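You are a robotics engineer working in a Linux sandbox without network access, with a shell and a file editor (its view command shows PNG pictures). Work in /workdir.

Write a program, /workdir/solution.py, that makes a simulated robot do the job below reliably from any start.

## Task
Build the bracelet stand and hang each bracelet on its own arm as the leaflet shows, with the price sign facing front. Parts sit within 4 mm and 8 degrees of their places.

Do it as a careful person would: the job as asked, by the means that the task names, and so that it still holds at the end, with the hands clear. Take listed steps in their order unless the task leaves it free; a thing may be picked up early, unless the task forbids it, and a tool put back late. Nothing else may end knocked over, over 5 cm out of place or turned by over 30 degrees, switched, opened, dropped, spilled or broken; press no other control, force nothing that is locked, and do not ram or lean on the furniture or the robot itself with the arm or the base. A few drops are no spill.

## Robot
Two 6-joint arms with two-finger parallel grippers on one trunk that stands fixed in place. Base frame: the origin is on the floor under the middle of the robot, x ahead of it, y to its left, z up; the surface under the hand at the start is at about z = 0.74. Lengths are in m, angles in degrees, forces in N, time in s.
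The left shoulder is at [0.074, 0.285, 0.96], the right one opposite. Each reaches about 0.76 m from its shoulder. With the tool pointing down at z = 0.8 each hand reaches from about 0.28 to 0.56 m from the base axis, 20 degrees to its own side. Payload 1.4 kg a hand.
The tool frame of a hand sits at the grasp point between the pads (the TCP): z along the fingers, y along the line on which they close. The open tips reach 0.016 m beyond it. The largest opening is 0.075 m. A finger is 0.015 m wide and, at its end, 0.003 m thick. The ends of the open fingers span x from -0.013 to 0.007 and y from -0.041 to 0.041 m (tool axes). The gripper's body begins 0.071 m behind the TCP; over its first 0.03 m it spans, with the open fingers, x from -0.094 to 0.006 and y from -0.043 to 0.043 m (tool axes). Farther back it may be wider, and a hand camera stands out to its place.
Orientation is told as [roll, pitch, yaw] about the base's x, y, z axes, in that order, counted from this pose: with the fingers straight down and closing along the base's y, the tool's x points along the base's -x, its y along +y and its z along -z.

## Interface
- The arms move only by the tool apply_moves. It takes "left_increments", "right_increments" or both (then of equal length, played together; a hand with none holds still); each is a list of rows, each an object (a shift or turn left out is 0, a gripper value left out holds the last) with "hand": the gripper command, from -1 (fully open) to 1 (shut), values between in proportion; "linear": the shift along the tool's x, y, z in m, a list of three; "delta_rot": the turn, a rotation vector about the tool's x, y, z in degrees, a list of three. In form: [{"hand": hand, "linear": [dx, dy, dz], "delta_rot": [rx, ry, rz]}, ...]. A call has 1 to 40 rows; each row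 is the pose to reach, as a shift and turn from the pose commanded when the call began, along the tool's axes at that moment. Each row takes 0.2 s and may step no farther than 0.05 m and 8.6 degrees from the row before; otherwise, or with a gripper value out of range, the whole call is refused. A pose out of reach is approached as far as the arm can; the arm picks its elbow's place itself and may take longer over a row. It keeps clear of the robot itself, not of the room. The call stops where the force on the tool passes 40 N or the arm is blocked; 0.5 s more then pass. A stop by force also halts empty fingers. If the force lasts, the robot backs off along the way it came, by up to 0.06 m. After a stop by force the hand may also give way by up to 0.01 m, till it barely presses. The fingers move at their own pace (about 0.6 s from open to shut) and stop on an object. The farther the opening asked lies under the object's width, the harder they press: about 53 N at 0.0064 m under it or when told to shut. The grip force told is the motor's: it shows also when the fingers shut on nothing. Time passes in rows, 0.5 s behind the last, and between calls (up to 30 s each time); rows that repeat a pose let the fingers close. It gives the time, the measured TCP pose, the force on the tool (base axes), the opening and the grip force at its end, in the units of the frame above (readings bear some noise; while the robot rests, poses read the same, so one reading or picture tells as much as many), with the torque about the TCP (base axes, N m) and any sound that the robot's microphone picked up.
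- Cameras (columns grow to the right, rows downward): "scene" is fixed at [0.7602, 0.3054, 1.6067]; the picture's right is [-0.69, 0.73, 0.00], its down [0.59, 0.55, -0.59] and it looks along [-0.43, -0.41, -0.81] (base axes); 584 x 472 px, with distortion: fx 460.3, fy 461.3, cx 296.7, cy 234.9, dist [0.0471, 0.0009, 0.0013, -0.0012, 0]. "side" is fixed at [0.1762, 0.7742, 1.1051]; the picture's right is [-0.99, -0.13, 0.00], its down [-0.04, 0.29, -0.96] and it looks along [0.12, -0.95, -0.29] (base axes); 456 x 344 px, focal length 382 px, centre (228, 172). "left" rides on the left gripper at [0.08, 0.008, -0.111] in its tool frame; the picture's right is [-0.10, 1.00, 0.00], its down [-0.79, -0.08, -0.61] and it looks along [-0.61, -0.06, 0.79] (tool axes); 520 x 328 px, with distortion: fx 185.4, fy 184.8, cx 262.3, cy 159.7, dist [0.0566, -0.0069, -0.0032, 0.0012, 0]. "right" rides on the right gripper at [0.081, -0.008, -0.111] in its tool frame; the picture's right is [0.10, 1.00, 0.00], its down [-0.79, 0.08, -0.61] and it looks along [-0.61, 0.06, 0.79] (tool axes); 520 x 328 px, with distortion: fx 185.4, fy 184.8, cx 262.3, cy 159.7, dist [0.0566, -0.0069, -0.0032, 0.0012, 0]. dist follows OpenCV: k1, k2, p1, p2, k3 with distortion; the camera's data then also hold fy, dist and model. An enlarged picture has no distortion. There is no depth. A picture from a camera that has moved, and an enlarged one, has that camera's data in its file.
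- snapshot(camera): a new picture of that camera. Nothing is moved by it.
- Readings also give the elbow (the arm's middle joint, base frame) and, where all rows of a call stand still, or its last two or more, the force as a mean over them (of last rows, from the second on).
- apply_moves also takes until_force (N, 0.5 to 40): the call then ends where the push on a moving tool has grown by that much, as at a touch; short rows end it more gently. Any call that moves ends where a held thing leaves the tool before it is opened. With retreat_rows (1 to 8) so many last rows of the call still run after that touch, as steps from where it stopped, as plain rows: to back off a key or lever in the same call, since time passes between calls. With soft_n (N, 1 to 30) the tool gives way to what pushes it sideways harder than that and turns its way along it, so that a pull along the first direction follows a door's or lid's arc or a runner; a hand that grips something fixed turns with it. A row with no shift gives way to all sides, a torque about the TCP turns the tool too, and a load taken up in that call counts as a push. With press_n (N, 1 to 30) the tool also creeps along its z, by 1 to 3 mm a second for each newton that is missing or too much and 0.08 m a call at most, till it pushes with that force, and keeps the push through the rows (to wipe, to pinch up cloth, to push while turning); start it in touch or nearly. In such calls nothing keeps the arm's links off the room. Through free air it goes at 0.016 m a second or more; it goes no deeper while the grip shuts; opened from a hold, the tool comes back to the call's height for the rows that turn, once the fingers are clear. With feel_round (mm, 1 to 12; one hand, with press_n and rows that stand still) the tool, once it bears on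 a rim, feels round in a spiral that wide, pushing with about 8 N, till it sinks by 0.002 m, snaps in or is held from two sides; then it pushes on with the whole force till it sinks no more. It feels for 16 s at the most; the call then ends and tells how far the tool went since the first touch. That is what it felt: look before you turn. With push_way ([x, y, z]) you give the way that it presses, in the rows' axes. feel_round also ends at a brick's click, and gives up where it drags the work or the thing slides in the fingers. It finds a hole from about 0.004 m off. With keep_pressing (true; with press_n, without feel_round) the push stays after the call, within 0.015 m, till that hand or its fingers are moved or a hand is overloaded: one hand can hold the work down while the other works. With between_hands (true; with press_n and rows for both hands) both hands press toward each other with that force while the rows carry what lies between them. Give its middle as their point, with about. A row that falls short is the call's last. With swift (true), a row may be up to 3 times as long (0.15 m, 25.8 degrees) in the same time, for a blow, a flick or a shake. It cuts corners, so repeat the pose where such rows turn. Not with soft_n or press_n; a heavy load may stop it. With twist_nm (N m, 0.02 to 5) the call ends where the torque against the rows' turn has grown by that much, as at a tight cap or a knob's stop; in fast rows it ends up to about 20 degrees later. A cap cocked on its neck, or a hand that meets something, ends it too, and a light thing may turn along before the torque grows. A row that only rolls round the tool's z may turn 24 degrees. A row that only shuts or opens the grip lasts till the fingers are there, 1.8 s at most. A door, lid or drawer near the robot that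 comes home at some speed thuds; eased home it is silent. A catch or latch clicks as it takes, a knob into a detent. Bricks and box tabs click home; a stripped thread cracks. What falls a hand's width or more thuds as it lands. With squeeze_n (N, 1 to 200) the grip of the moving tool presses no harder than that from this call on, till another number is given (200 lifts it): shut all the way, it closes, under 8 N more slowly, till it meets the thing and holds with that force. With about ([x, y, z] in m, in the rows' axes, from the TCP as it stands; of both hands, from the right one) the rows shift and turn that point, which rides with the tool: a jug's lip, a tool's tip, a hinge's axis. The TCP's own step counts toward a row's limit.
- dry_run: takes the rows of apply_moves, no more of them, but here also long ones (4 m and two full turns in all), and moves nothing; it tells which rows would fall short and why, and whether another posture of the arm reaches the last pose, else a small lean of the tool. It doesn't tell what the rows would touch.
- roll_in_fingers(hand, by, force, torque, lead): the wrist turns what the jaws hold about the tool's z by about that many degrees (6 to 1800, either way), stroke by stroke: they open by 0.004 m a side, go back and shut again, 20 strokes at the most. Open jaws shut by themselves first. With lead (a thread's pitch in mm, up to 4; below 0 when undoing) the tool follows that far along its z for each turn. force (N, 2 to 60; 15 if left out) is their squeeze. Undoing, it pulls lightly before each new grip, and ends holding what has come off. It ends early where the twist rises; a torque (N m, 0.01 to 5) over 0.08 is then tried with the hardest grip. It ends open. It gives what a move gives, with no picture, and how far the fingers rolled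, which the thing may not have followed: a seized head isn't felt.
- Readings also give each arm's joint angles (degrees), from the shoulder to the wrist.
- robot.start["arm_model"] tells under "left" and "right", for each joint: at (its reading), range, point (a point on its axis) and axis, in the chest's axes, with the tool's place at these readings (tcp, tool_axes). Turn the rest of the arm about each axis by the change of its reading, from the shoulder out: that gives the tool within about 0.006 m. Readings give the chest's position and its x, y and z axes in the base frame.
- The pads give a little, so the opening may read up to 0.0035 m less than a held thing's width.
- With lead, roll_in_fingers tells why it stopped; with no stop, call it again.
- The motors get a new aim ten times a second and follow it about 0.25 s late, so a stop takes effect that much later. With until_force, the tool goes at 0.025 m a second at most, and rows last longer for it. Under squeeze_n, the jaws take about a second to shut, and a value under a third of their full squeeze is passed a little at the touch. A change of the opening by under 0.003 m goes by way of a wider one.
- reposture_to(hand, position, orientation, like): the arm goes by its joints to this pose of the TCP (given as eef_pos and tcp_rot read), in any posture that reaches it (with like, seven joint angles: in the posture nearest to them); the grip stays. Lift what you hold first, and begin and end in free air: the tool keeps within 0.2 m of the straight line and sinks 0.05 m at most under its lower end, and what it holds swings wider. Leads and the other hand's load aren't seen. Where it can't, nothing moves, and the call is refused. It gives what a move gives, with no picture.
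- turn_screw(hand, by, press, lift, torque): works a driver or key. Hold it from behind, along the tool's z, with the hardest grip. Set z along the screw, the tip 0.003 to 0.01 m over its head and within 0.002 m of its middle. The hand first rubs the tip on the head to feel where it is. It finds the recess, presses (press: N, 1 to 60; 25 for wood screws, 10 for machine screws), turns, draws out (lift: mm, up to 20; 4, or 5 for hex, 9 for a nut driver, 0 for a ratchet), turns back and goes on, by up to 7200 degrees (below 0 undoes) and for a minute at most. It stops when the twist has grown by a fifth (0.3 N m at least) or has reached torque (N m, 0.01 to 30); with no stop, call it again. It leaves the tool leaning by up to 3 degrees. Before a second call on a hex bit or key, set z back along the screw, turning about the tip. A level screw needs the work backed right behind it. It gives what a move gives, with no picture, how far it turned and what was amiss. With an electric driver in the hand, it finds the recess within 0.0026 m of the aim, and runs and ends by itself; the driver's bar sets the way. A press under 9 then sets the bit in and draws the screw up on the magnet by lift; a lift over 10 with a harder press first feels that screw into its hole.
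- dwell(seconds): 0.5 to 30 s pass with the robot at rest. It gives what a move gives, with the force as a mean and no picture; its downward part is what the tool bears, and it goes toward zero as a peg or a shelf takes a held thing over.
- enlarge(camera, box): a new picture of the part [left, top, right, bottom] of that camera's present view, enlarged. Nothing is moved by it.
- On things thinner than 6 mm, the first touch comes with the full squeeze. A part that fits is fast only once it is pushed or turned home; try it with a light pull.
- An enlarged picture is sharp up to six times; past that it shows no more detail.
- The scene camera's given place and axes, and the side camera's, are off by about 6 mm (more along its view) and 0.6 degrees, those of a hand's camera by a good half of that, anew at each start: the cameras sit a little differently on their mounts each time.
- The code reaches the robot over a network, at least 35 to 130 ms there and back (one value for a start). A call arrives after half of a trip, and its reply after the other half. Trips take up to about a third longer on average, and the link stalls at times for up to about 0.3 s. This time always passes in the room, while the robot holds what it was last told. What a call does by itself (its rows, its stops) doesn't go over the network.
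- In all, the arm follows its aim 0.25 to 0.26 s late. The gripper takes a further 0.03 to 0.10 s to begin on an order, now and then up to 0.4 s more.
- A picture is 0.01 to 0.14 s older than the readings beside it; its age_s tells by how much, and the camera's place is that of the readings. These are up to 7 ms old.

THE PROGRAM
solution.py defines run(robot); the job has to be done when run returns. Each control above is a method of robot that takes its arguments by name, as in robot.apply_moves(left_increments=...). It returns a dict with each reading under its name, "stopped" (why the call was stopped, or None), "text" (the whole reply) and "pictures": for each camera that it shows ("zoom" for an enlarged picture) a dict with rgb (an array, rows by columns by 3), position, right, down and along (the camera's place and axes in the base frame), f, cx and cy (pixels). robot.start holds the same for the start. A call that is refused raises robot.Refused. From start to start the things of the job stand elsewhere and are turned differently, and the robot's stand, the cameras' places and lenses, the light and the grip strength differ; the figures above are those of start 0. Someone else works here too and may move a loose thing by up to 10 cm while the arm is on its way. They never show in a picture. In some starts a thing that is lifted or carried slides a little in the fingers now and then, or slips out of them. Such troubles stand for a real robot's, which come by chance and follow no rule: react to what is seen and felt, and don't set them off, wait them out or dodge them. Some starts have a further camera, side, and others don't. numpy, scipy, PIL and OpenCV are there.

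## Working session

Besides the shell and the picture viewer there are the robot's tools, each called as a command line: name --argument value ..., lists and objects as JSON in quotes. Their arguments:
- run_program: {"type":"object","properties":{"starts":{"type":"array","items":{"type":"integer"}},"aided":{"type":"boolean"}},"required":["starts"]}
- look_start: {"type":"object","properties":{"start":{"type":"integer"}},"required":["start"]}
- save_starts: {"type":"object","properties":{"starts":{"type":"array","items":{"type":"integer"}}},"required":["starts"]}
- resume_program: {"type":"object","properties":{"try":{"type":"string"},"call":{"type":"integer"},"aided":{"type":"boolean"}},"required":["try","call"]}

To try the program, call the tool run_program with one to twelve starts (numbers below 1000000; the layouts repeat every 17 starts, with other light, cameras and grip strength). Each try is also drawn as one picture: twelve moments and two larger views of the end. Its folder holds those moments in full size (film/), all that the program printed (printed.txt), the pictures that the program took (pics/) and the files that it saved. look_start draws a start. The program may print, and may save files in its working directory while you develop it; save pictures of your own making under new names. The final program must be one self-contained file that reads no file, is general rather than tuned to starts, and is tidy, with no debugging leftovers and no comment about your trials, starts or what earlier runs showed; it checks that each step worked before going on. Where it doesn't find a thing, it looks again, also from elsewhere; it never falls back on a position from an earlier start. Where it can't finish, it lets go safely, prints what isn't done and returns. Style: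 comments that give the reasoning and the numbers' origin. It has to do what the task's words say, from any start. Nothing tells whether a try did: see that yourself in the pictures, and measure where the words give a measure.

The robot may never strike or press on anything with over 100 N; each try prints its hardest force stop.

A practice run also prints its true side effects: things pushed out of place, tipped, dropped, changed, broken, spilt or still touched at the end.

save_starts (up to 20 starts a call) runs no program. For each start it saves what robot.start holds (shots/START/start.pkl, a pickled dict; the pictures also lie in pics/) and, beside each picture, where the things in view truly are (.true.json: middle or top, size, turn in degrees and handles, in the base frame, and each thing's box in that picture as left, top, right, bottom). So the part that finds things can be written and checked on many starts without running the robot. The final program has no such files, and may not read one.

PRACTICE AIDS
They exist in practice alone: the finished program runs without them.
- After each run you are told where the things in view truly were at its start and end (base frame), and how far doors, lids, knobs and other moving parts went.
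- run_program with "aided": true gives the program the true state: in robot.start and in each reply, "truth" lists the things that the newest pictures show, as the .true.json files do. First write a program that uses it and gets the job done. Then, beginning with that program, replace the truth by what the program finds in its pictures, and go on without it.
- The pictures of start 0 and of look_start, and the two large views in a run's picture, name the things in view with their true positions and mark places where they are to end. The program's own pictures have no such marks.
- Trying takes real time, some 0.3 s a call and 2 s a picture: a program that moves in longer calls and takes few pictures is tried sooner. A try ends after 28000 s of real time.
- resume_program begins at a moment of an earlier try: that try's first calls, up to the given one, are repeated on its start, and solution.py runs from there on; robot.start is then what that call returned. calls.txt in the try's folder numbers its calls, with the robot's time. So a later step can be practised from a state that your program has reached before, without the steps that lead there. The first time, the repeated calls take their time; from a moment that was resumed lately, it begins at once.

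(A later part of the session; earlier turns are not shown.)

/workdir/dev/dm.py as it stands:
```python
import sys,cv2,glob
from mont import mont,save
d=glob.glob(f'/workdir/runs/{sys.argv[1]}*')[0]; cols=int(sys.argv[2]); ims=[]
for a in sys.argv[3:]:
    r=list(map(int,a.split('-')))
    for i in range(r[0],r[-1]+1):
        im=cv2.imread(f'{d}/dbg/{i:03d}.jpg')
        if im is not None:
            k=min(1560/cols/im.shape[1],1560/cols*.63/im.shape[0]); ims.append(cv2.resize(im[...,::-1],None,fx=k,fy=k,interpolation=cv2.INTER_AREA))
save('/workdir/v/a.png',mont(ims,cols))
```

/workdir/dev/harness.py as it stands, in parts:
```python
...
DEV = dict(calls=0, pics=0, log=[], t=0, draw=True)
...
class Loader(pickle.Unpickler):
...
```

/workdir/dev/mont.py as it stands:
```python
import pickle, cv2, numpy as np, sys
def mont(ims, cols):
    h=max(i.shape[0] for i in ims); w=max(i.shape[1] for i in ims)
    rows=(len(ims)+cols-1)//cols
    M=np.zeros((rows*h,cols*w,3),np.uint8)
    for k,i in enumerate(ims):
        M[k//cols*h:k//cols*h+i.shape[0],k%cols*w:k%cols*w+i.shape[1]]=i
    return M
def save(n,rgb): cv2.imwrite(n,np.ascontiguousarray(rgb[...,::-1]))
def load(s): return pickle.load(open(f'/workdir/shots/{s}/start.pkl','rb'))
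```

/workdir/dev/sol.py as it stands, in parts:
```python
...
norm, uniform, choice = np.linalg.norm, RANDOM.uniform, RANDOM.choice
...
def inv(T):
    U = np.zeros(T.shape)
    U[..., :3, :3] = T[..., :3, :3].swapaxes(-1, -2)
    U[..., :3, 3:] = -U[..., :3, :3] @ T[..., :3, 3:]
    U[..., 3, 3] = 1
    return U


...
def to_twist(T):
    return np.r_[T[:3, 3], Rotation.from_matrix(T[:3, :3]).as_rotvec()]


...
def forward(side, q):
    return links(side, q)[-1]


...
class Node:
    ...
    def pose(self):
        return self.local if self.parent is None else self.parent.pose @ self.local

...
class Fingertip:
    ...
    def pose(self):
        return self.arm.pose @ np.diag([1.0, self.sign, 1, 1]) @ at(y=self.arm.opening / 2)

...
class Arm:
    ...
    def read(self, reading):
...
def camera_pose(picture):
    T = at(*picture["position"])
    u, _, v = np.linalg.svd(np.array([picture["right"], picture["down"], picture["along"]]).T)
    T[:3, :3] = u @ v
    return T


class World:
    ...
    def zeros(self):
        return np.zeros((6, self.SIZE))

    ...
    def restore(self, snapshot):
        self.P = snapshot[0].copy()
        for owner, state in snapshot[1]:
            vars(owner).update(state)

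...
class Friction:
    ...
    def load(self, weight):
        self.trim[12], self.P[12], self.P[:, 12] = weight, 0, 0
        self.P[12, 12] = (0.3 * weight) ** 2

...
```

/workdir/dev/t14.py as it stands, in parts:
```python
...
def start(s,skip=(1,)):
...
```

run_program --starts '[2,9]'

```text
start 2: the program ran to its end; ended at 309 s after 269 calls; force stops 0; side effects: none; picture: runs/023_start2/film.png
truly, at the start (base frame, m): stand base middle [0.311, -0.024, 0.753], turned -90.0 degrees; short post middle [0.347, -0.238, 0.785], turned -173.0 degrees; linen bracelet bar middle [0.398, 0.225, 0.756], turned -86.0 degrees; medium post middle [0.522, -0.231, 0.818], turned -93.0 degrees; linen bracelet bar middle [0.539, 0.028, 0.756], turned 93.0 degrees; tall post middle [0.514, -0.371, 0.846], turned -93.0 degrees; linen bracelet bar middle [0.471, 0.207, 0.756], turned 96.0 degrees; red stone bracelet middle [0.236, -0.369, 0.786], turned -78.0 degrees; orange stone bracelet middle [0.246, 0.222, 0.786], turned -89.0 degrees; green stone bracelet middle [0.245, 0.277, 0.786], turned -89.0 degrees; black stone bracelet middle [0.212, -0.262, 0.786], turned -78.0 degrees; blue stone bracelet middle [0.224, -0.315, 0.786], turned -78.0 degrees; pink stone bracelet middle [0.247, 0.165, 0.786], turned -89.0 degrees; bracelet price sign middle [0.452, -0.257, 0.779], turned -93.0 degrees; ring cone middle [0.596, -0.202, 0.776], turned 135.0 degrees; bracelet holder middle [0.246, 0.221, 0.754], turned -89.0 degrees
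truly, at the end (base frame, m): stand base middle [0.311, -0.024, 0.753], turned -90.0 degrees; short post middle [0.347, -0.238, 0.785], turned -173.0 degrees; linen bracelet bar middle [0.398, 0.225, 0.756], turned -86.0 degrees; medium post middle [0.522, -0.231, 0.818], turned -93.0 degrees; linen bracelet bar middle [0.539, 0.028, 0.756], turned 93.0 degrees; tall post middle [0.514, -0.371, 0.846], turned -93.0 degrees; linen bracelet bar middle [0.471, 0.207, 0.756], turned 96.0 degrees; red stone bracelet middle [0.236, -0.369, 0.786], turned -78.0 degrees; orange stone bracelet middle [0.246, 0.222, 0.786], turned -89.0 degrees; green stone bracelet middle [0.245, 0.277, 0.786], turned -89.0 degrees; black stone bracelet middle [0.212, -0.262, 0.786], turned -78.0 degrees; blue stone bracelet middle [0.224, -0.315, 0.786], turned -78.0 degrees; pink stone bracelet middle [0.247, 0.165, 0.786], turned -89.0 degrees; bracelet price sign middle [0.452, -0.257, 0.779], turned -93.0 degrees; ring cone middle [0.596, -0.202, 0.776], turned 135.0 degrees; bracelet holder middle [0.224, -0.317, 0.754], turned -78.0 degrees

start 9: the program ran to its end; ended at 297 s after 269 calls; force stops 0; side effects: none; picture: runs/023_start9/film.png
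truly, at the start (base frame, m): stand base middle [0.388, -0.011, 0.753], turned -79.0 degrees; short post middle [0.426, -0.277, 0.785], turned 124.0 degrees; linen bracelet bar middle [0.426, 0.267, 0.756], turned -93.0 degrees; medium post middle [0.604, -0.212, 0.818], turned -108.0 degrees; linen bracelet bar middle [0.497, 0.271, 0.756], turned -101.0 degrees; tall post middle [0.561, -0.345, 0.846], turned -108.0 degrees; linen bracelet bar middle [0.591, 0.128, 0.756], turned 79.0 degrees; red stone bracelet middle [0.307, -0.32, 0.786], turned -69.0 degrees; orange stone bracelet middle [0.331, 0.227, 0.786], turned -96.0 degrees; green stone bracelet middle [0.337, 0.282, 0.786], turned -96.0 degrees; black stone bracelet middle [0.267, -0.217, 0.786], turned -69.0 degrees; blue stone bracelet middle [0.287, -0.269, 0.786], turned -69.0 degrees; pink stone bracelet middle [0.325, 0.17, 0.786], turned -96.0 degrees; bracelet price sign middle [0.53, -0.219, 0.779], turned -108.0 degrees; ring cone middle [0.394, -0.374, 0.776], turned -26.0 degrees; bracelet holder middle [0.331, 0.226, 0.754], turned -96.0 degrees
truly, at the end (base frame, m): stand base middle [0.388, -0.011, 0.753], turned -79.0 degrees; short post middle [0.426, -0.277, 0.785], turned 124.0 degrees; linen bracelet bar middle [0.426, 0.267, 0.756], turned -93.0 degrees; medium post middle [0.604, -0.212, 0.818], turned -108.0 degrees; linen bracelet bar middle [0.497, 0.271, 0.756], turned -101.0 degrees; tall post middle [0.561, -0.345, 0.846], turned -108.0 degrees; linen bracelet bar middle [0.591, 0.128, 0.756], turned 79.0 degrees; red stone bracelet middle [0.307, -0.32, 0.786], turned -69.0 degrees; orange stone bracelet middle [0.331, 0.227, 0.786], turned -96.0 degrees; green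 stone bracelet middle [0.337, 0.282, 0.786], turned -96.0 degrees; black stone bracelet middle [0.267, -0.217, 0.786], turned -69.0 degrees; blue stone bracelet middle [0.287, -0.269, 0.786], turned -69.0 degrees; pink stone bracelet middle [0.325, 0.17, 0.786], turned -96.0 degrees; bracelet price sign middle [0.53, -0.219, 0.779], turned -108.0 degrees; ring cone middle [0.394, -0.374, 0.776], turned -26.0 degrees; bracelet holder middle [0.288, -0.27, 0.754], turned -69.0 degrees
```

```bash
cd /workdir/dev; cat > t30.py <<'E'
from sol import *
import pickle
np.set_printoptions(precision=2,suppress=True,linewidth=200)
for s in (2,9):
    R=pickle.load(open(f'../runs/023_start{s}/rec.pkl','rb'))
    for p in range(2):
        print('start',s,'posture',R[p*48]['q'].round(0),'score',np.min([r['s'] for r in R[p*48:p*48+48]]).round(2))
        for j in range(6):
            G=R[p*48+j*8:p*48+j*8+8]; out=[]
            for r in G[1:]:
                a=G[0]; J=a['J']
                # base pose in camera changed: T = T0 exp(-J dq)
                d=-to_twist(inv(a['T'])@r['T']); dq=np.radians(r['q']-a['q'])
                C=np.linalg.inv(a['H']+np.diag([1e2]*6+[1]))[:6,:6]*2
                Wt=np.linalg.inv(C+J@J.T*np.radians(.03)**2)
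                e=J[:,j]@Wt@(d-J@dq)/(J[:,j]@Wt@J[:,j])
                out.append('%5.2f/%5.2f'%(np.degrees(dq[j]),np.degrees(e)))
            print('  J%d'%(j+1),' '.join(out),' sig %.3f'%np.degrees((J[:,j]@Wt@J[:,j])**-.5))
E
python t30.py
```

```text
start 2 posture [46. 26. 92. 65.  1. 19.] score 0.93
  J1 -0.07/ 0.08 -0.29/ 0.31 -0.50/ 0.31 -0.67/ 0.35 -0.82/ 0.31 -2.00/ 0.38 -1.90/ 0.28  sig 0.040
  J2 -0.07/ 0.02 -0.11/ 0.08 -0.16/ 0.06 -0.16/ 0.04 -0.16/ 0.11 -1.33/ 0.18 -1.20/ 0.13  sig 0.064
  J3  0.03/-0.01 -0.14/-0.02 -0.41/-0.01 -1.00/ 0.03 -1.57/ 0.02 -2.70/ 0.08 -2.65/ 0.04  sig 0.044
  J4 -0.09/ 0.07 -0.21/ 0.21 -0.33/ 0.26 -0.17/ 0.16 -0.14/ 0.16 -0.86/ 0.29 -0.70/ 0.15  sig 0.050
  J5 -0.10/ 0.15 -0.22/ 0.23 -0.41/ 0.22 -0.63/ 0.24 -0.76/ 0.29 -1.62/ 0.45 -1.49/ 0.28  sig 0.047
  J6 -0.08/ 0.10 -0.11/ 0.11 -0.33/ 0.15 -0.52/ 0.17 -0.75/ 0.11 -1.88/ 0.13 -1.79/ 0.02  sig 0.087
start 2 posture [ 54. -13. 137.  33.   9.  20.] score 0.57
  J1 -0.05/ 0.08 -0.28/ 0.35 -0.58/ 0.25 -0.97/ 0.23 -1.24/ 0.25 -2.44/ 0.30 -2.42/ 0.28  sig 0.041
  J2 -0.08/ 0.04 -0.07/ 0.05 -0.15/ 0.09 -0.17/ 0.06 -0.18/ 0.03 -1.30/ 0.06 -1.29/ 0.04  sig 0.062
  J3 -0.00/-0.08 -0.09/ 0.01 -0.40/-0.05 -0.56/-0.08 -0.72/-0.05 -1.85/-0.03 -1.85/-0.05  sig 0.041
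  J4 -0.04/ 0.05 -0.01/ 0.06 -0.28/ 0.06 -0.37/ 0.04 -0.59/ 0.06 -1.45/ 0.12 -1.31/ 0.04  sig 0.060
  J5 -0.04/ 0.04 -0.14/ 0.13 -0.45/-0.11 -0.56/-0.05 -0.95/-0.05 -1.94/ 0.18 -1.82/ 0.02  sig 0.046
  J6  0.00/ 0.02 -0.17/ 0.19 -0.52/ 0.04 -0.86/ 0.04 -1.11/-0.01 -2.50/ 0.02 -2.44/-0.05  sig 0.069
start 9 posture [41. 40. 70. 70.  0. 10.] score 0.86
  J1 -0.06/ 0.06 -0.34/ 0.34 -0.59/ 0.28 -0.80/ 0.31 -0.99/ 0.32 -2.14/ 0.43 -2.04/ 0.32  sig 0.039
  J2  0.01/ 0.06 -0.04/ 0.06 -0.19/ 0.13 -0.38/ 0.08 -0.36/ 0.06 -1.19/ 0.18 -1.13/ 0.14  sig 0.061
  J3  0.06/ 0.07  0.14/ 0.13 -0.15/ 0.04 -0.53/ 0.08 -0.95/ 0.05 -2.10/ 0.11 -1.96/ 0.13  sig 0.046
  J4 -0.09/ 0.13 -0.36/ 0.27 -0.65/ 0.22 -1.04/ 0.23 -1.50/ 0.24 -2.66/ 0.31 -2.69/ 0.27  sig 0.049
  J5  0.00/ 0.11 -0.10/ 0.22 -0.31/ 0.19 -0.51/ 0.20 -0.71/ 0.21 -1.51/ 0.38 -1.41/ 0.21  sig 0.051
  J6 -0.06/ 0.10 -0.19/ 0.25 -0.17/ 0.19 -0.19/ 0.18 -0.30/ 0.16 -1.07/ 0.31 -0.95/ 0.20  sig 0.086
start 9 posture [ 45.  -1. 126.  26.   5.   7.] score 0.83
  J1 -0.04/ 0.03 -0.23/ 0.26 -0.60/ 0.26 -1.01/ 0.31 -1.50/ 0.34 -2.47/ 0.42 -2.36/ 0.30  sig 0.039
  J2 -0.00/ 0.03 -0.09/ 0.07 -0.25/ 0.07 -0.34/ 0.05 -0.46/ 0.02 -1.44/ 0.08 -1.43/ 0.04  sig 0.058
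  J3 -0.02/ 0.03 -0.07/ 0.08 -0.50/ 0.06 -0.91/ 0.08 -1.43/ 0.07 -2.46/ 0.13 -2.42/ 0.09  sig 0.041
  J4  0.00/ 0.01 -0.10/ 0.04 -0.08/ 0.03 -0.08/ 0.01 -0.13/ 0.03 -1.13/ 0.09 -1.10/ 0.07  sig 0.060
  J5 -0.11/ 0.09 -0.17/ 0.14 -0.09/ 0.10 -0.13/ 0.13 -0.23/ 0.11 -1.51/ 0.23 -1.53/ 0.09  sig 0.048
  J6  0.06/ 0.04  0.03/ 0.06 -0.35/ 0.12 -0.55/ 0.02 -0.94/ 0.10 -2.00/ 0.06 -1.95/ 0.04  sig 0.064
```

```bash
cd /workdir/dev; cat > t30.py <<'E'
from sol import *
import pickle
np.set_printoptions(precision=2,suppress=True,linewidth=200)
for s in (2,9):
    R=pickle.load(open(f'../runs/023_start{s}/rec.pkl','rb'))
    for p in range(2):
        print('start',s,'posture',R[p*48]['q'].round(0),'rest',R[p*48]['rest'])
        for j in range(6):
            G=R[p*48+j*8:p*48+j*8+8]; out=[]
            for r in G:
                a=G[0]; J=a['J']
                d=-to_twist(inv(a['T'])@r['T']); dq=np.radians(r['q']-a['q'])
                C=np.linalg.inv(a['H']+np.diag([1e2]*6+[1]))[:6,:6]*2
                Wt=np.linalg.inv(C+J@J.T*np.radians(.01)**2)
                e=J[:,j]@Wt@d/(J[:,j]@Wt@J[:,j])-dq[j]
                out.append('%5.2f/%5.2f/%5.2f'%(r['cmd'][j]-r['q'][j],np.degrees(dq[j]),np.degrees(e)))
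            oth=[np.diff([r['q'][j] for r in R[p*48+k*8:p*48+k*8+8]]) for k in range(6) if k!=j]
            print('  J%d'%(j+1),' '.join(out),' sig %.3f'%np.degrees((J[:,j]@Wt@J[:,j])**-.5),'idle %.3f'%np.std(oth))
E
python t30.py
```

```text
start 2 posture [46. 26. 92. 65.  1. 19.] rest [ 0.01 -0.18 -0.13  0.1   0.14 -0.04]
  J1  0.45/ 0.00/ 0.00  0.08/-0.07/ 0.08 -0.10/-0.29/ 0.30 -0.02/-0.50/ 0.29 -0.02/-0.67/ 0.30 -0.03/-0.82/ 0.26 -0.37/-2.00/ 0.32 -0.09/-1.90/ 0.22  sig 0.019 idle 0.050
  J2  1.07/ 0.00/ 0.00 -0.11/-0.07/ 0.07 -1.00/-0.11/ 0.08 -0.19/-0.16/ 0.09 -0.18/-0.16/ 0.03 -0.24/-0.16/-0.02 -1.43/-1.33/ 0.09 -0.31/-1.20/-0.05  sig 0.033 idle 0.058
  J3  0.93/ 0.00/-0.00 -0.15/ 0.03/-0.03 -0.57/-0.14/ 0.10 -0.17/-0.41/-0.00 -0.12/-1.00/ 0.01 -0.07/-1.57/ 0.07 -1.02/-2.70/ 0.10 -0.18/-2.65/ 0.03  sig 0.019 idle 0.068
  J4  1.03/ 0.00/ 0.00  0.19/-0.09/ 0.08 -0.28/-0.21/ 0.19  0.14/-0.33/ 0.27  0.02/-0.17/ 0.08  0.00/-0.14/ 0.01 -1.03/-0.86/ 0.18 -0.06/-0.70/-0.00  sig 0.023 idle 0.065
  J5  1.05/ 0.00/ 0.00  0.23/-0.10/ 0.10 -0.30/-0.22/ 0.23  0.01/-0.41/ 0.22  0.01/-0.63/ 0.23  0.04/-0.76/ 0.18 -0.95/-1.62/ 0.33  0.01/-1.49/ 0.19  sig 0.022 idle 0.039
  J6  0.89/ 0.00/ 0.00  0.04/-0.08/ 0.10 -0.50/-0.11/ 0.17 -0.07/-0.33/ 0.20 -0.06/-0.52/ 0.26 -0.08/-0.75/ 0.30 -0.73/-1.88/ 0.37 -0.13/-1.79/ 0.29  sig 0.074 idle 0.043
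start 2 posture [ 54. -13. 137.  33.   9.  20.] rest [ 0.05 -0.15 -0.09  0.01  0.12 -0.05]
  J1  0.50/ 0.00/ 0.00  0.10/-0.05/ 0.06 -0.07/-0.28/ 0.30 -0.10/-0.58/ 0.18 -0.07/-0.97/ 0.16  0.03/-1.24/ 0.21 -0.35/-2.44/ 0.27  0.04/-2.42/ 0.24  sig 0.019 idle 0.090
  J2  0.50/ 0.00/ 0.00 -0.07/-0.08/ 0.06 -0.66/-0.07/ 0.04 -0.15/-0.15/ 0.08 -0.16/-0.17/ 0.03 -0.22/-0.18/-0.01 -0.86/-1.30/-0.06 -0.16/-1.29/-0.07  sig 0.025 idle 0.067
  J3  0.97/ 0.00/ 0.00 -0.08/-0.00/-0.09 -0.63/-0.09/ 0.06 -0.14/-0.40/-0.22 -0.07/-0.56/-0.13 -0.08/-0.72/-0.08 -1.01/-1.85/-0.11 -0.09/-1.85/-0.13  sig 0.016 idle 0.057
  J4  1.06/ 0.00/ 0.00  0.05/-0.04/ 0.06 -0.64/-0.01/ 0.02  0.01/-0.28/ 0.09 -0.09/-0.37/-0.01  0.02/-0.59/ 0.04 -1.16/-1.45/ 0.08 -0.13/-1.31/-0.07  sig 0.024 idle 0.067
  J5  1.00/ 0.00/ 0.00  0.16/-0.04/ 0.07 -0.36/-0.14/ 0.15 -0.02/-0.45/ 0.00  0.14/-0.56/ 0.10 -0.02/-0.95/ 0.06 -0.84/-1.94/ 0.22 -0.00/-1.82/ 0.07  sig 0.021 idle 0.062
  J6  0.51/ 0.00/ 0.00 -0.05/ 0.00/ 0.02 -0.37/-0.17/ 0.19 -0.09/-0.52/ 0.13 -0.17/-0.86/ 0.10 -0.19/-1.11/ 0.04 -0.47/-2.50/ 0.24 -0.11/-2.44/ 0.19  sig 0.059 idle 0.058
start 9 posture [41. 40. 70. 70.  0. 10.] rest [-0.02 -0.3  -0.15  0.04  0.06 -0.03]
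  J1  0.37/ 0.00/ 0.00  0.04/-0.06/ 0.06 -0.15/-0.34/ 0.34 -0.12/-0.59/ 0.29 -0.07/-0.80/ 0.32 -0.11/-0.99/ 0.26 -0.56/-2.14/ 0.37 -0.12/-2.04/ 0.26  sig 0.018 idle 0.044
  J2  1.40/ 0.00/ 0.00 -0.31/ 0.01/-0.00 -1.31/-0.04/ 0.00 -0.33/-0.19/-0.03 -0.35/-0.38/-0.04 -0.35/-0.36/-0.12 -2.23/-1.19/-0.00 -0.36/-1.13/-0.08  sig 0.032 idle 0.053
  J3  0.97/ 0.00/ 0.00 -0.21/ 0.06/-0.06 -0.80/ 0.14/-0.15 -0.24/-0.15/ 0.01 -0.14/-0.53/ 0.02 -0.04/-0.95/-0.01 -0.97/-2.10/ 0.07 -0.29/-1.96/-0.08  sig 0.020 idle 0.081
  J4  0.72/ 0.00/ 0.00  0.12/-0.09/ 0.09 -0.21/-0.36/ 0.36  0.04/-0.65/ 0.29  0.06/-1.04/ 0.29 -0.10/-1.50/ 0.19 -0.66/-2.66/ 0.22  0.06/-2.69/ 0.24  sig 0.022 idle 0.078
  J5  0.71/ 0.00/ 0.00  0.06/ 0.00/ 0.01 -0.25/-0.10/ 0.12 -0.04/-0.31/ 0.11 -0.04/-0.51/ 0.11 -0.04/-0.71/ 0.14 -0.82/-1.51/ 0.30 -0.04/-1.41/ 0.20  sig 0.024 idle 0.038
  J6  0.87/ 0.00/ 0.00  0.03/-0.06/ 0.06 -0.41/-0.19/ 0.19 -0.13/-0.17/ 0.14 -0.10/-0.19/ 0.19 -0.15/-0.30/ 0.19 -1.13/-1.07/ 0.29 -0.15/-0.95/ 0.17  sig 0.070 idle 0.039
start 9 posture [ 45.  -1. 126.  26.   5.   7.] rest [ 0.03 -0.14 -0.2   0.05 -0.   -0.08]
  J1  0.50/ 0.00/ 0.00  0.07/-0.04/ 0.05 -0.23/-0.23/ 0.23 -0.09/-0.60/ 0.26 -0.00/-1.01/ 0.35  0.05/-1.50/ 0.33 -0.75/-2.47/ 0.37 -0.09/-2.36/ 0.24  sig 0.017 idle 0.084
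  J2  0.76/ 0.00/ 0.00 -0.14/-0.00/-0.00 -0.69/-0.09/ 0.04 -0.12/-0.25/ 0.03 -0.21/-0.34/-0.02 -0.23/-0.46/-0.04 -1.22/-1.44/-0.03 -0.16/-1.43/-0.06  sig 0.023 idle 0.038
  J3  0.81/ 0.00/ 0.00 -0.18/-0.02/ 0.02 -0.74/-0.07/ 0.05 -0.20/-0.50/-0.01 -0.22/-0.91/ 0.01 -0.20/-1.43/-0.05 -1.18/-2.46/ 0.14 -0.24/-2.42/ 0.08  sig 0.015 idle 0.036
  J4  0.92/ 0.00/ 0.00  0.05/ 0.00/-0.01 -0.47/-0.10/ 0.07  0.07/-0.08/ 0.01  0.05/-0.08/-0.02  0.05/-0.13/-0.02 -0.98/-1.13/-0.04  0.02/-1.10/-0.08  sig 0.023 idle 0.043
  J5  0.64/ 0.00/ 0.00  0.11/-0.11/ 0.11 -0.32/-0.17/ 0.17 -0.11/-0.09/ 0.08 -0.11/-0.13/ 0.10  0.01/-0.23/ 0.18 -0.35/-1.51/ 0.26  0.01/-1.53/ 0.27  sig 0.021 idle 0.067
  J6  0.87/ 0.00/ 0.00 -0.14/ 0.06/-0.05 -0.59/ 0.03/-0.03 -0.16/-0.35/ 0.03 -0.21/-0.55/-0.05 -0.06/-0.94/ 0.13 -0.93/-2.00/ 0.09 -0.13/-1.95/ 0.05  sig 0.054 idle 0.063
```

```bash
cd /workdir; grep ">>" runs/022_start*/log.txt | cut -c1-520; tail -22 runs/022_start4/log.txt | cut -c1-160;  tail -12 runs/022_start2/log.txt | cut -c1-160; grep -c False runs/022*/log.txt
```

```text
runs/022_start4/log.txt:  >> 406 apply_moves ["left hand out of reach, approached as far as the arm can: row 25 (row 25: the arm would meet the robot's body; short by 0.008 m and 2.0 degrees)"]
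runs/022_start4/log.txt:  >> 407 apply_moves ["left hand out of reach, approached as far as the arm can: row 1 (row 1: the arm would meet the robot's body; short by 0.011 m and 4.0 degrees)"]
runs/022_start4/log.txt:  >> 481 apply_moves ["right hand out of reach, approached as far as the arm can: row 15 (row 15: the arm would meet the robot's body; short by 0.004 m and 1.0 degrees)"]
  slide c460 miss [-1.1  0.7 -1.6] 0.3 deg Fz -1 w 24.2 
  p216 c461 right f374 blue True 0.87/0.76/78 moved 0.6/2.1; bar True 0.98/0.95/182 moved 2.0/0.4 
DONE blue 24 [ -1.   -1.3  -0.1 -78.9   0.8 161.6]
checkpoint 461 t 967.7
pick c461 t968 cpu51 right cost 0.7 at [-13.    0.   41.4] black
  p217 c463 right f191 black True 0.88/0.70/64 moved 3.3/0.4 
  p218 c465 right f437 black True 0.79/0.70/101 moved 1.3/0.3 
  slide c466 miss [-0.5 -0.6  0.3] 0.1 deg Fz -0 w 24.2 
  p219 c467 right f407 black True 0.76/0.62/88 moved 1.0/0.3 
  slide c468 miss [-1.   0.   0.2] 0.4 deg Fz -0 w 24.2 
  slide c470 miss [-0.  -0.2  0.7] 0.1 deg Fz 0 w 10.1 kg 0.34
  p220 c471 right f329 black True 0.90/0.84/63 moved 1.0/1.5 
hang c471 t992 cpu52 right cost 0.4 at [-13.2   0.   42. ] black
  p221 c473 right f331 black True 0.94/0.83/50 moved 9.6/6.6 
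  p222 c474 right f191 bar True 0.94/0.86/163 moved 5.4/0.5; black True 0.97/0.87/34 moved 2.4/2.6 +5/6
  p223 c476 right f191 bar True 0.98/0.95/130 moved 4.0/0.4; black True 0.91/0.74/33 moved 0.1/0.3 +5/6
  p224 c477 right f439 black True 0.82/0.72/66 moved 0.9/0.6; bar True 0.92/0.90/219 moved 1.1/0.2 
  p225 c478 scene f2520 black False 0.00/0.00/0 moved 0.4/0.1; bar True 1.00/1.00/183 moved 0.3/0.5 
   doubt 1.16
  slide c479 miss [-0.3 -5.   1. ] 1.1 deg Fz -1 w 10.1 kg 0.27
  >> 481 apply_moves ["right hand out of reach, approached as far as the arm can: row 15 (row 15: the arm would meet the robot's body; short by 0.004 m and 1.0 
TROUBLE right arm: right hand out of reach, approached as far as the arm can
  p53 c146 right f742 short post True 1.00/1.00/95 moved 0.2/0.0; base None 0.00/0.00/0 moved 0.1/0.0 
  p54 c147 left f910 short post True 0.98/0.93/125 moved 1.3/0.3; base True 1.00/1.00/29 moved 0.6/0.0 
  p55 c148 scene f3780 short post True 0.98/0.91/48 moved 0.9/0.1; base True 0.88/0.44/125 moved 0.4/0.0 
go_and_see c148 t326 cpu15 left short post base
  p56 c150 left f191  +1/3
  p57 c151 left f1081 short post True 0.94/0.81/145 moved 1.9/0.5; base True 1.00/1.00/36 moved 2.0/0.3 
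   doubt 0.47
   offset [-0.4  0.4  1.2]
  slide c153 miss [-1.   0.1 -0.3] 0.3 deg Fz 0 w 37.1 
  p58 c154 right f191 short post True 1.00/1.00/63 moved 0.1/0.1; base False 0.00/0.00/0 moved 0.0/0.0 +1/1
  p59 c155 right f191 base False 0.00/0.00/0 moved 0.0/0.0 
TROUBLE the base is not in its place
runs/022_start2/log.txt:2
runs/022_start4/log.txt:14
runs/022_start9/log.txt:2
```

```bash
cd /workdir/dev; cat > t31.py <<'E'
import pickle,numpy as np,sys
from sol import *
np.set_printoptions(precision=1,suppress=True,linewidth=200)
L=pickle.load(open('../runs/022_start4/log.pkl','rb'))
print(open('../runs/022_start4/calls.txt').read().split('\n')[404:408])
for l in L:
    if l['call'] in (405,408,409,479,475): print(l['call'],l['side'],l['q0'],l['q'],forward(l['side'],l['q'])[:3,3]*100,l['raw']['elbow'])
E
python t31.py; python dm.py 022_start2 3 56 58 59; cp ../v/a.png ../v/b.png; python dm.py 022_start4 3 214-225
```

```text
['405 825.9 s enlarge', '406 831.6 s apply_moves', '407 832.5 s apply_moves', '408 836.5 s apply_moves']
408 1 [ -0.7 -37.7 151.5  39.7  58.7 -15.1] [  8.5 -24.8 159.6  13.9  65.2 -43. ] [24.1 16.2 95.3] [-0.03, 0.2869, 1.2]
475 -1 [ 44.8 -12.8 140.8  14.3  48.1  35.5] [ 50.2  -0.5 156.6 -26.8  54.   29.4] [ 34.2 -15.3  87.4] [0.0711, -0.286, 1.224]
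479 -1 [ 50.2  -0.5 156.6 -26.8  54.   29.4] [ 55.5  10.  145.4 -22.   58.1  35.7] [35.3 -9.9 87. ] [0.097, -0.2461, 1.2201]
```

View /workdir/v/b.png

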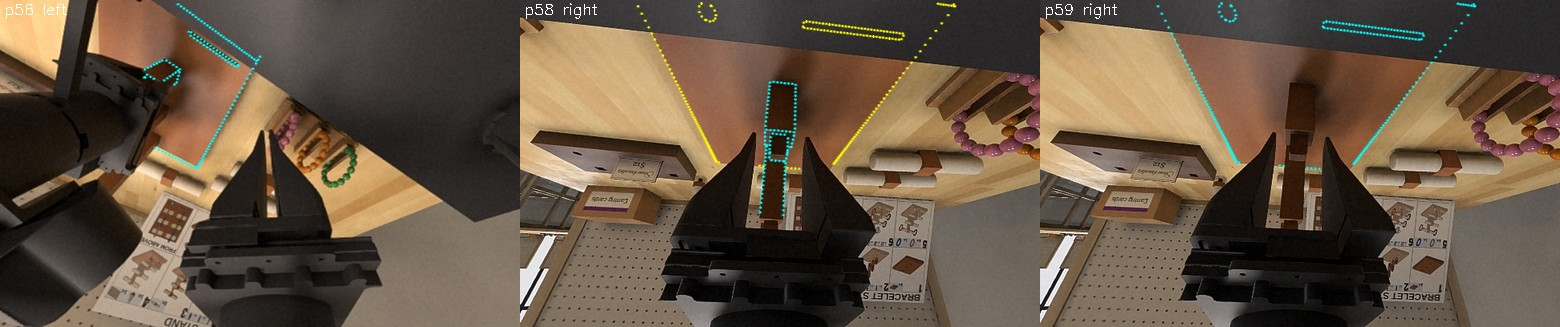

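View /workdir/v/a.png

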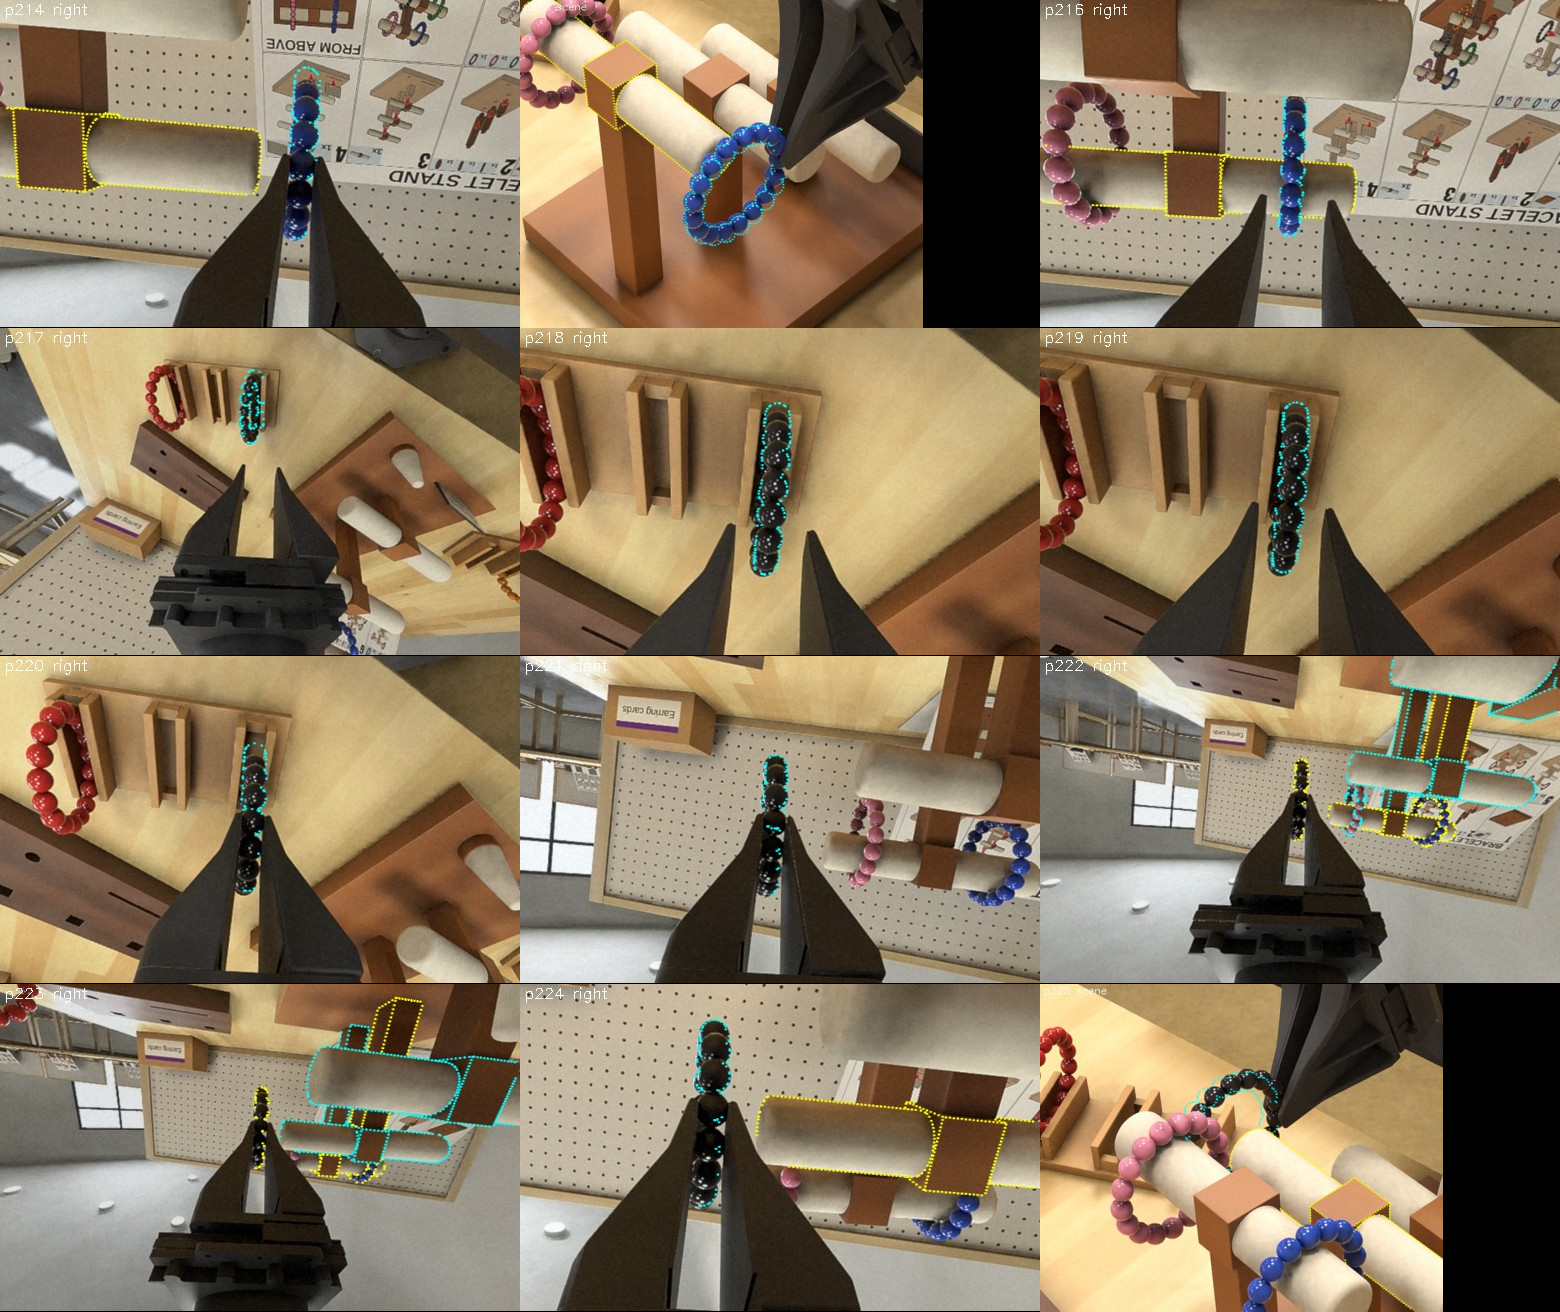

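```bash
cd /workdir/dev; cat > pk.py <<'E'
import sys,io,zlib,pickle,glob,types
src=open('/workdir/dev/sol.py').read()+open('/workdir/dev/harness.py').read()
exec(compile(src,'sol','exec'),globals())
DEV['robot']=None
def load(run,n): return Loader(io.BytesIO(zlib.decompress(open(glob.glob(f'/workdir/runs/{run}*/dbg/{n:03d}.pk')[0],'rb').read()))).load()
def ck(run,n): return restore(glob.glob(f'/workdir/runs/{run}*/ck{n}.pkl')[0])
E
cat > t32.py <<'E'
from pk import *
np.set_printoptions(precision=4)
v,B,X,s=load('022_start2',58)
print(v.pose[:3,3])
for u in ([5,5],[100,18],[260,38],[400,55],[515,68]):
    r=v.pose[:3,:3]@np.r_[(np.array(u)-v.centre)/v.f,1]; e=v.pose[:3,3]
    print(u,[ (e+r*(z-e[2])/r[2]).round(3) for z in (.845,.83,.766)])
for s in (2,4,9):
    st=pickle.load(open(f'/workdir/shots/{s}/start.pkl','rb')); print(s,st['chest position'],st['left_eef_pos'])
E
python t32.py; ls ../runs/022_start2/pics | head -50 | tr '\n' ' '; python -c "
import cv2,glob
from mont import mont,save
ims=[cv2.imread(f)[...,::-1] for s in (2,4,9) for f in sorted(glob.glob(f'/workdir/shots/{s}/pics/*scene.png'))[:1]]
ims+=[cv2.resize(cv2.imread(f)[...,::-1],(584,440)) for s in (2,4,9) for f in sorted(glob.glob(f'/workdir/shots/{s}/pics/*side.png'))[:1]]
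save('/workdir/v/a.png',mont(ims,3))"
```

```text
[ 0.1417 -0.0316  0.9085]
[5, 5] [array([ 0.178, -0.108,  0.845]), array([ 0.187, -0.126,  0.83 ]), array([ 0.223, -0.204,  0.766])]
[100, 18] [array([ 0.179, -0.082,  0.845]), array([ 0.188, -0.093,  0.83 ]), array([ 0.225, -0.144,  0.766])]
[260, 38] [array([ 0.179, -0.032,  0.845]), array([ 0.188, -0.032,  0.83 ]), array([ 0.226, -0.032,  0.766])]
[400, 55] [array([0.18 , 0.016, 0.845]), array([0.189, 0.028, 0.83 ]), array([0.227, 0.076, 0.766])]
[515, 68] [array([0.18 , 0.059, 0.845]), array([0.189, 0.081, 0.83 ]), array([0.227, 0.172, 0.766])]
2 [0.0, -0.0001, 0.9599] [0.3263, 0.2265, 0.9609]
4 [0.0, 0.0, 0.9598] [0.3489, 0.1869, 0.9621]
9 [-0.0001, 0.0001, 0.9601] [0.2942, 0.1601, 0.9857]
000_left.json 000_left.png 000_right.json 000_right.png 000_scene.json 000_scene.png 000_side.json 000_side.png 002_zoom.json 002_zoom.png 006_zoom.json 006_zoom.png 012_zoom.json 012_zoom.png 014_zoom.json 014_zoom.png 017_zoom.json 017_zoom.png 020_zoom.json 020_zoom.png 022_zoom.json 022_zoom.png 025_zoom.json 025_zoom.png 031_zoom.json 031_zoom.png 033_zoom.json 033_zoom.png 036_zoom.json 036_zoom.png 039_zoom.json 039_zoom.png 041_zoom.json 041_zoom.png 044_zoom.json 044_zoom.png 047_zoom.json 047_zoom.png 050_zoom.json 050_zoom.png 052_zoom.json 052_zoom.png 055_zoom.json 055_zoom.png 060_zoom.json 060_zoom.png 063_zoom.json 063_zoom.png 064_zoom.json 064_zoom.png 
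```

View /workdir/v/a.png

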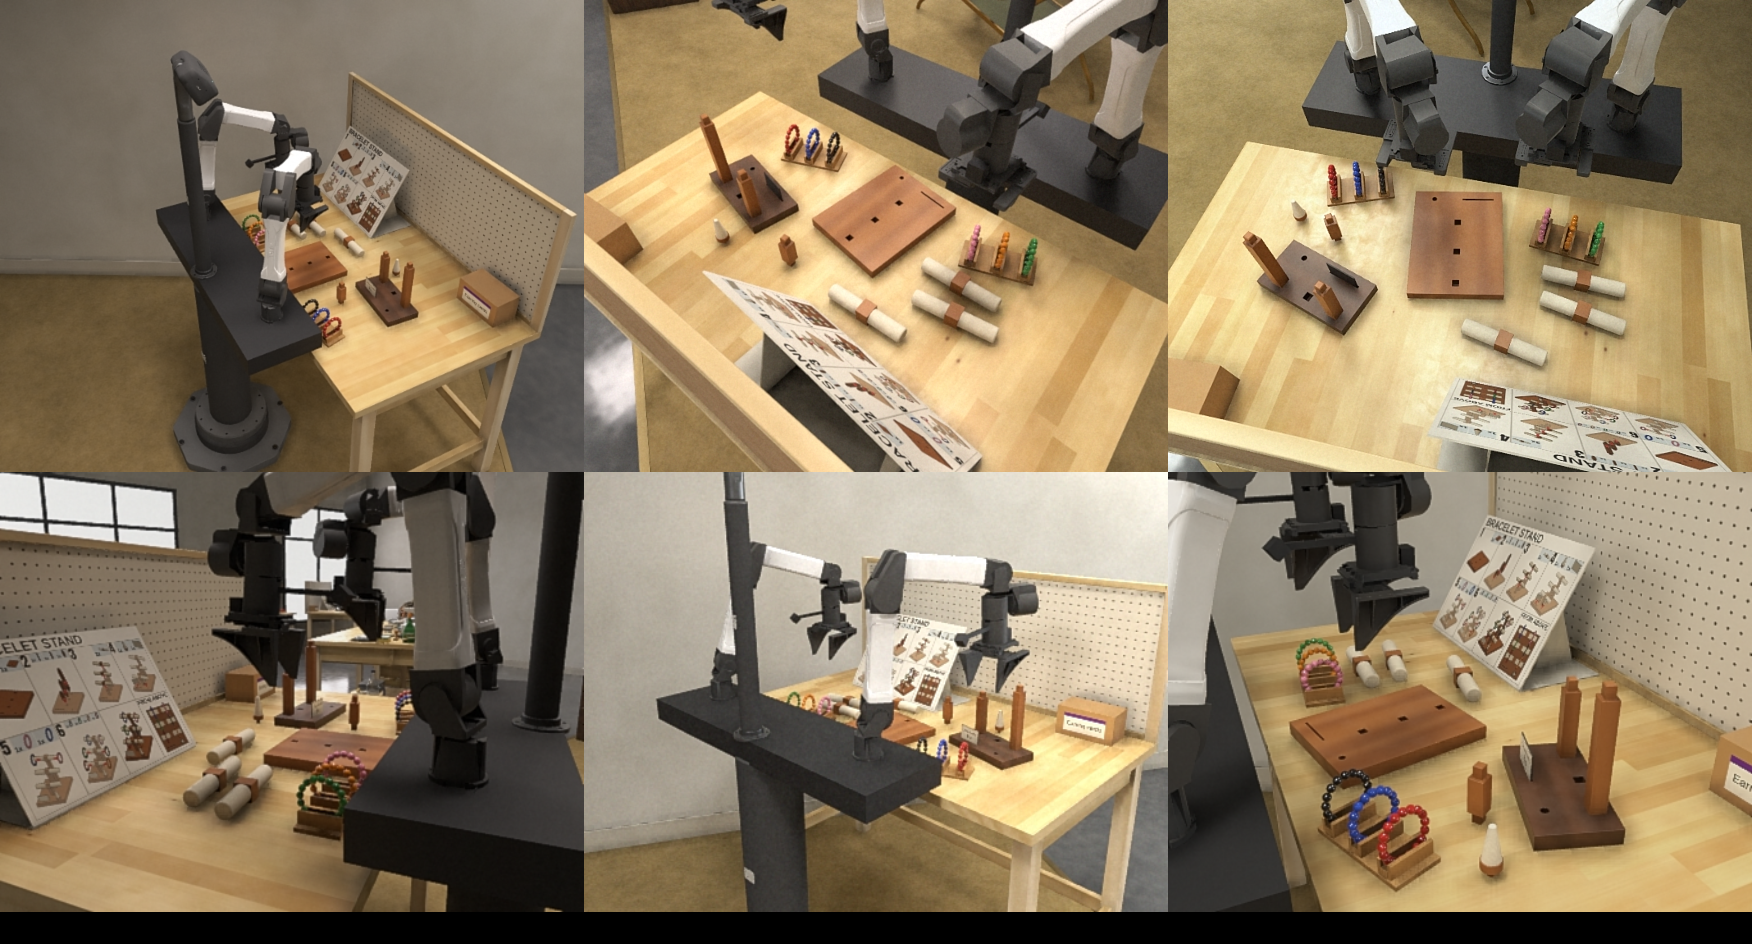

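```bash
cd /workdir/dev; cat > t33.py <<'E'
from pk import *
np.set_printoptions(precision=3)
from mont import mont,save
def cam(s,n): return pickle.load(open(f'/workdir/shots/{s}/start.pkl','rb'))['pictures'][n]
def ray(c,u):
    K=np.array([[c['f'],0,c['cx']],[0,c.get('fy',c['f']),c['cy']],[0,0,1]]); x=cv2.undistortPoints(np.array([[u]],float),K,np.array(c.get('dist',[0]*5),float))[0,0]
    T=camera_pose(c); return T[:3,3],T[:3,:3]@np.r_[x,1]
def tri(obs):
    A=np.zeros((3,3)); b=np.zeros(3)
    for c,u in obs:
        e,r=ray(c,u); r/=norm(r); M=np.eye(3)-np.outer(r,r); A+=M; b+=M@e
    return np.linalg.solve(A,b)
k=456/584
print('right front top',tri([(cam(2,'scene'),(320,328)),(cam(4,'scene'),(819-584,74)),(cam(9,'scene'),(1304-1168,95)),(cam(4,'side'),((942-584)*k,(762-472)*k))]))
print('right front bottom',tri([(cam(4,'scene'),(821-584,92)),(cam(9,'scene'),(1308-1168,121)),(cam(4,'side'),((941-584)*k,(787-472)*k))]))
print('right back top',tri([(cam(2,'scene'),(249,357)),(cam(9,'scene'),(1317-1168,42)),(cam(4,'side'),((866-584)*k,(796-472)*k))]))
print('left front top',tri([(cam(9,'scene'),(1683-1168,156)),(cam(2,'side'),(344*k,(805-472)*k))]))
print('left front bottom',tri([(cam(9,'scene'),(1679-1168,183)),(cam(2,'side'),(344*k,(861-472)*k))]))
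print('mast foot',tri([(cam(2,'scene'),(204,270)),(cam(9,'scene'),(1498-1168,73)),(cam(4,'side'),((751-584)*k,(733-472)*k)),(cam(2,'side'),(541*k,(722-472)*k))]))
E
python t33.py
```

```text
right front top [ 0.153 -0.429  0.87 ]
right front bottom [ 0.148 -0.435  0.802]
right back top [-0.073 -0.452  0.874]
left front top [0.151 0.436 0.873]
left front bottom [0.156 0.448 0.807]
mast foot [-0.047 -0.002  0.867]
```

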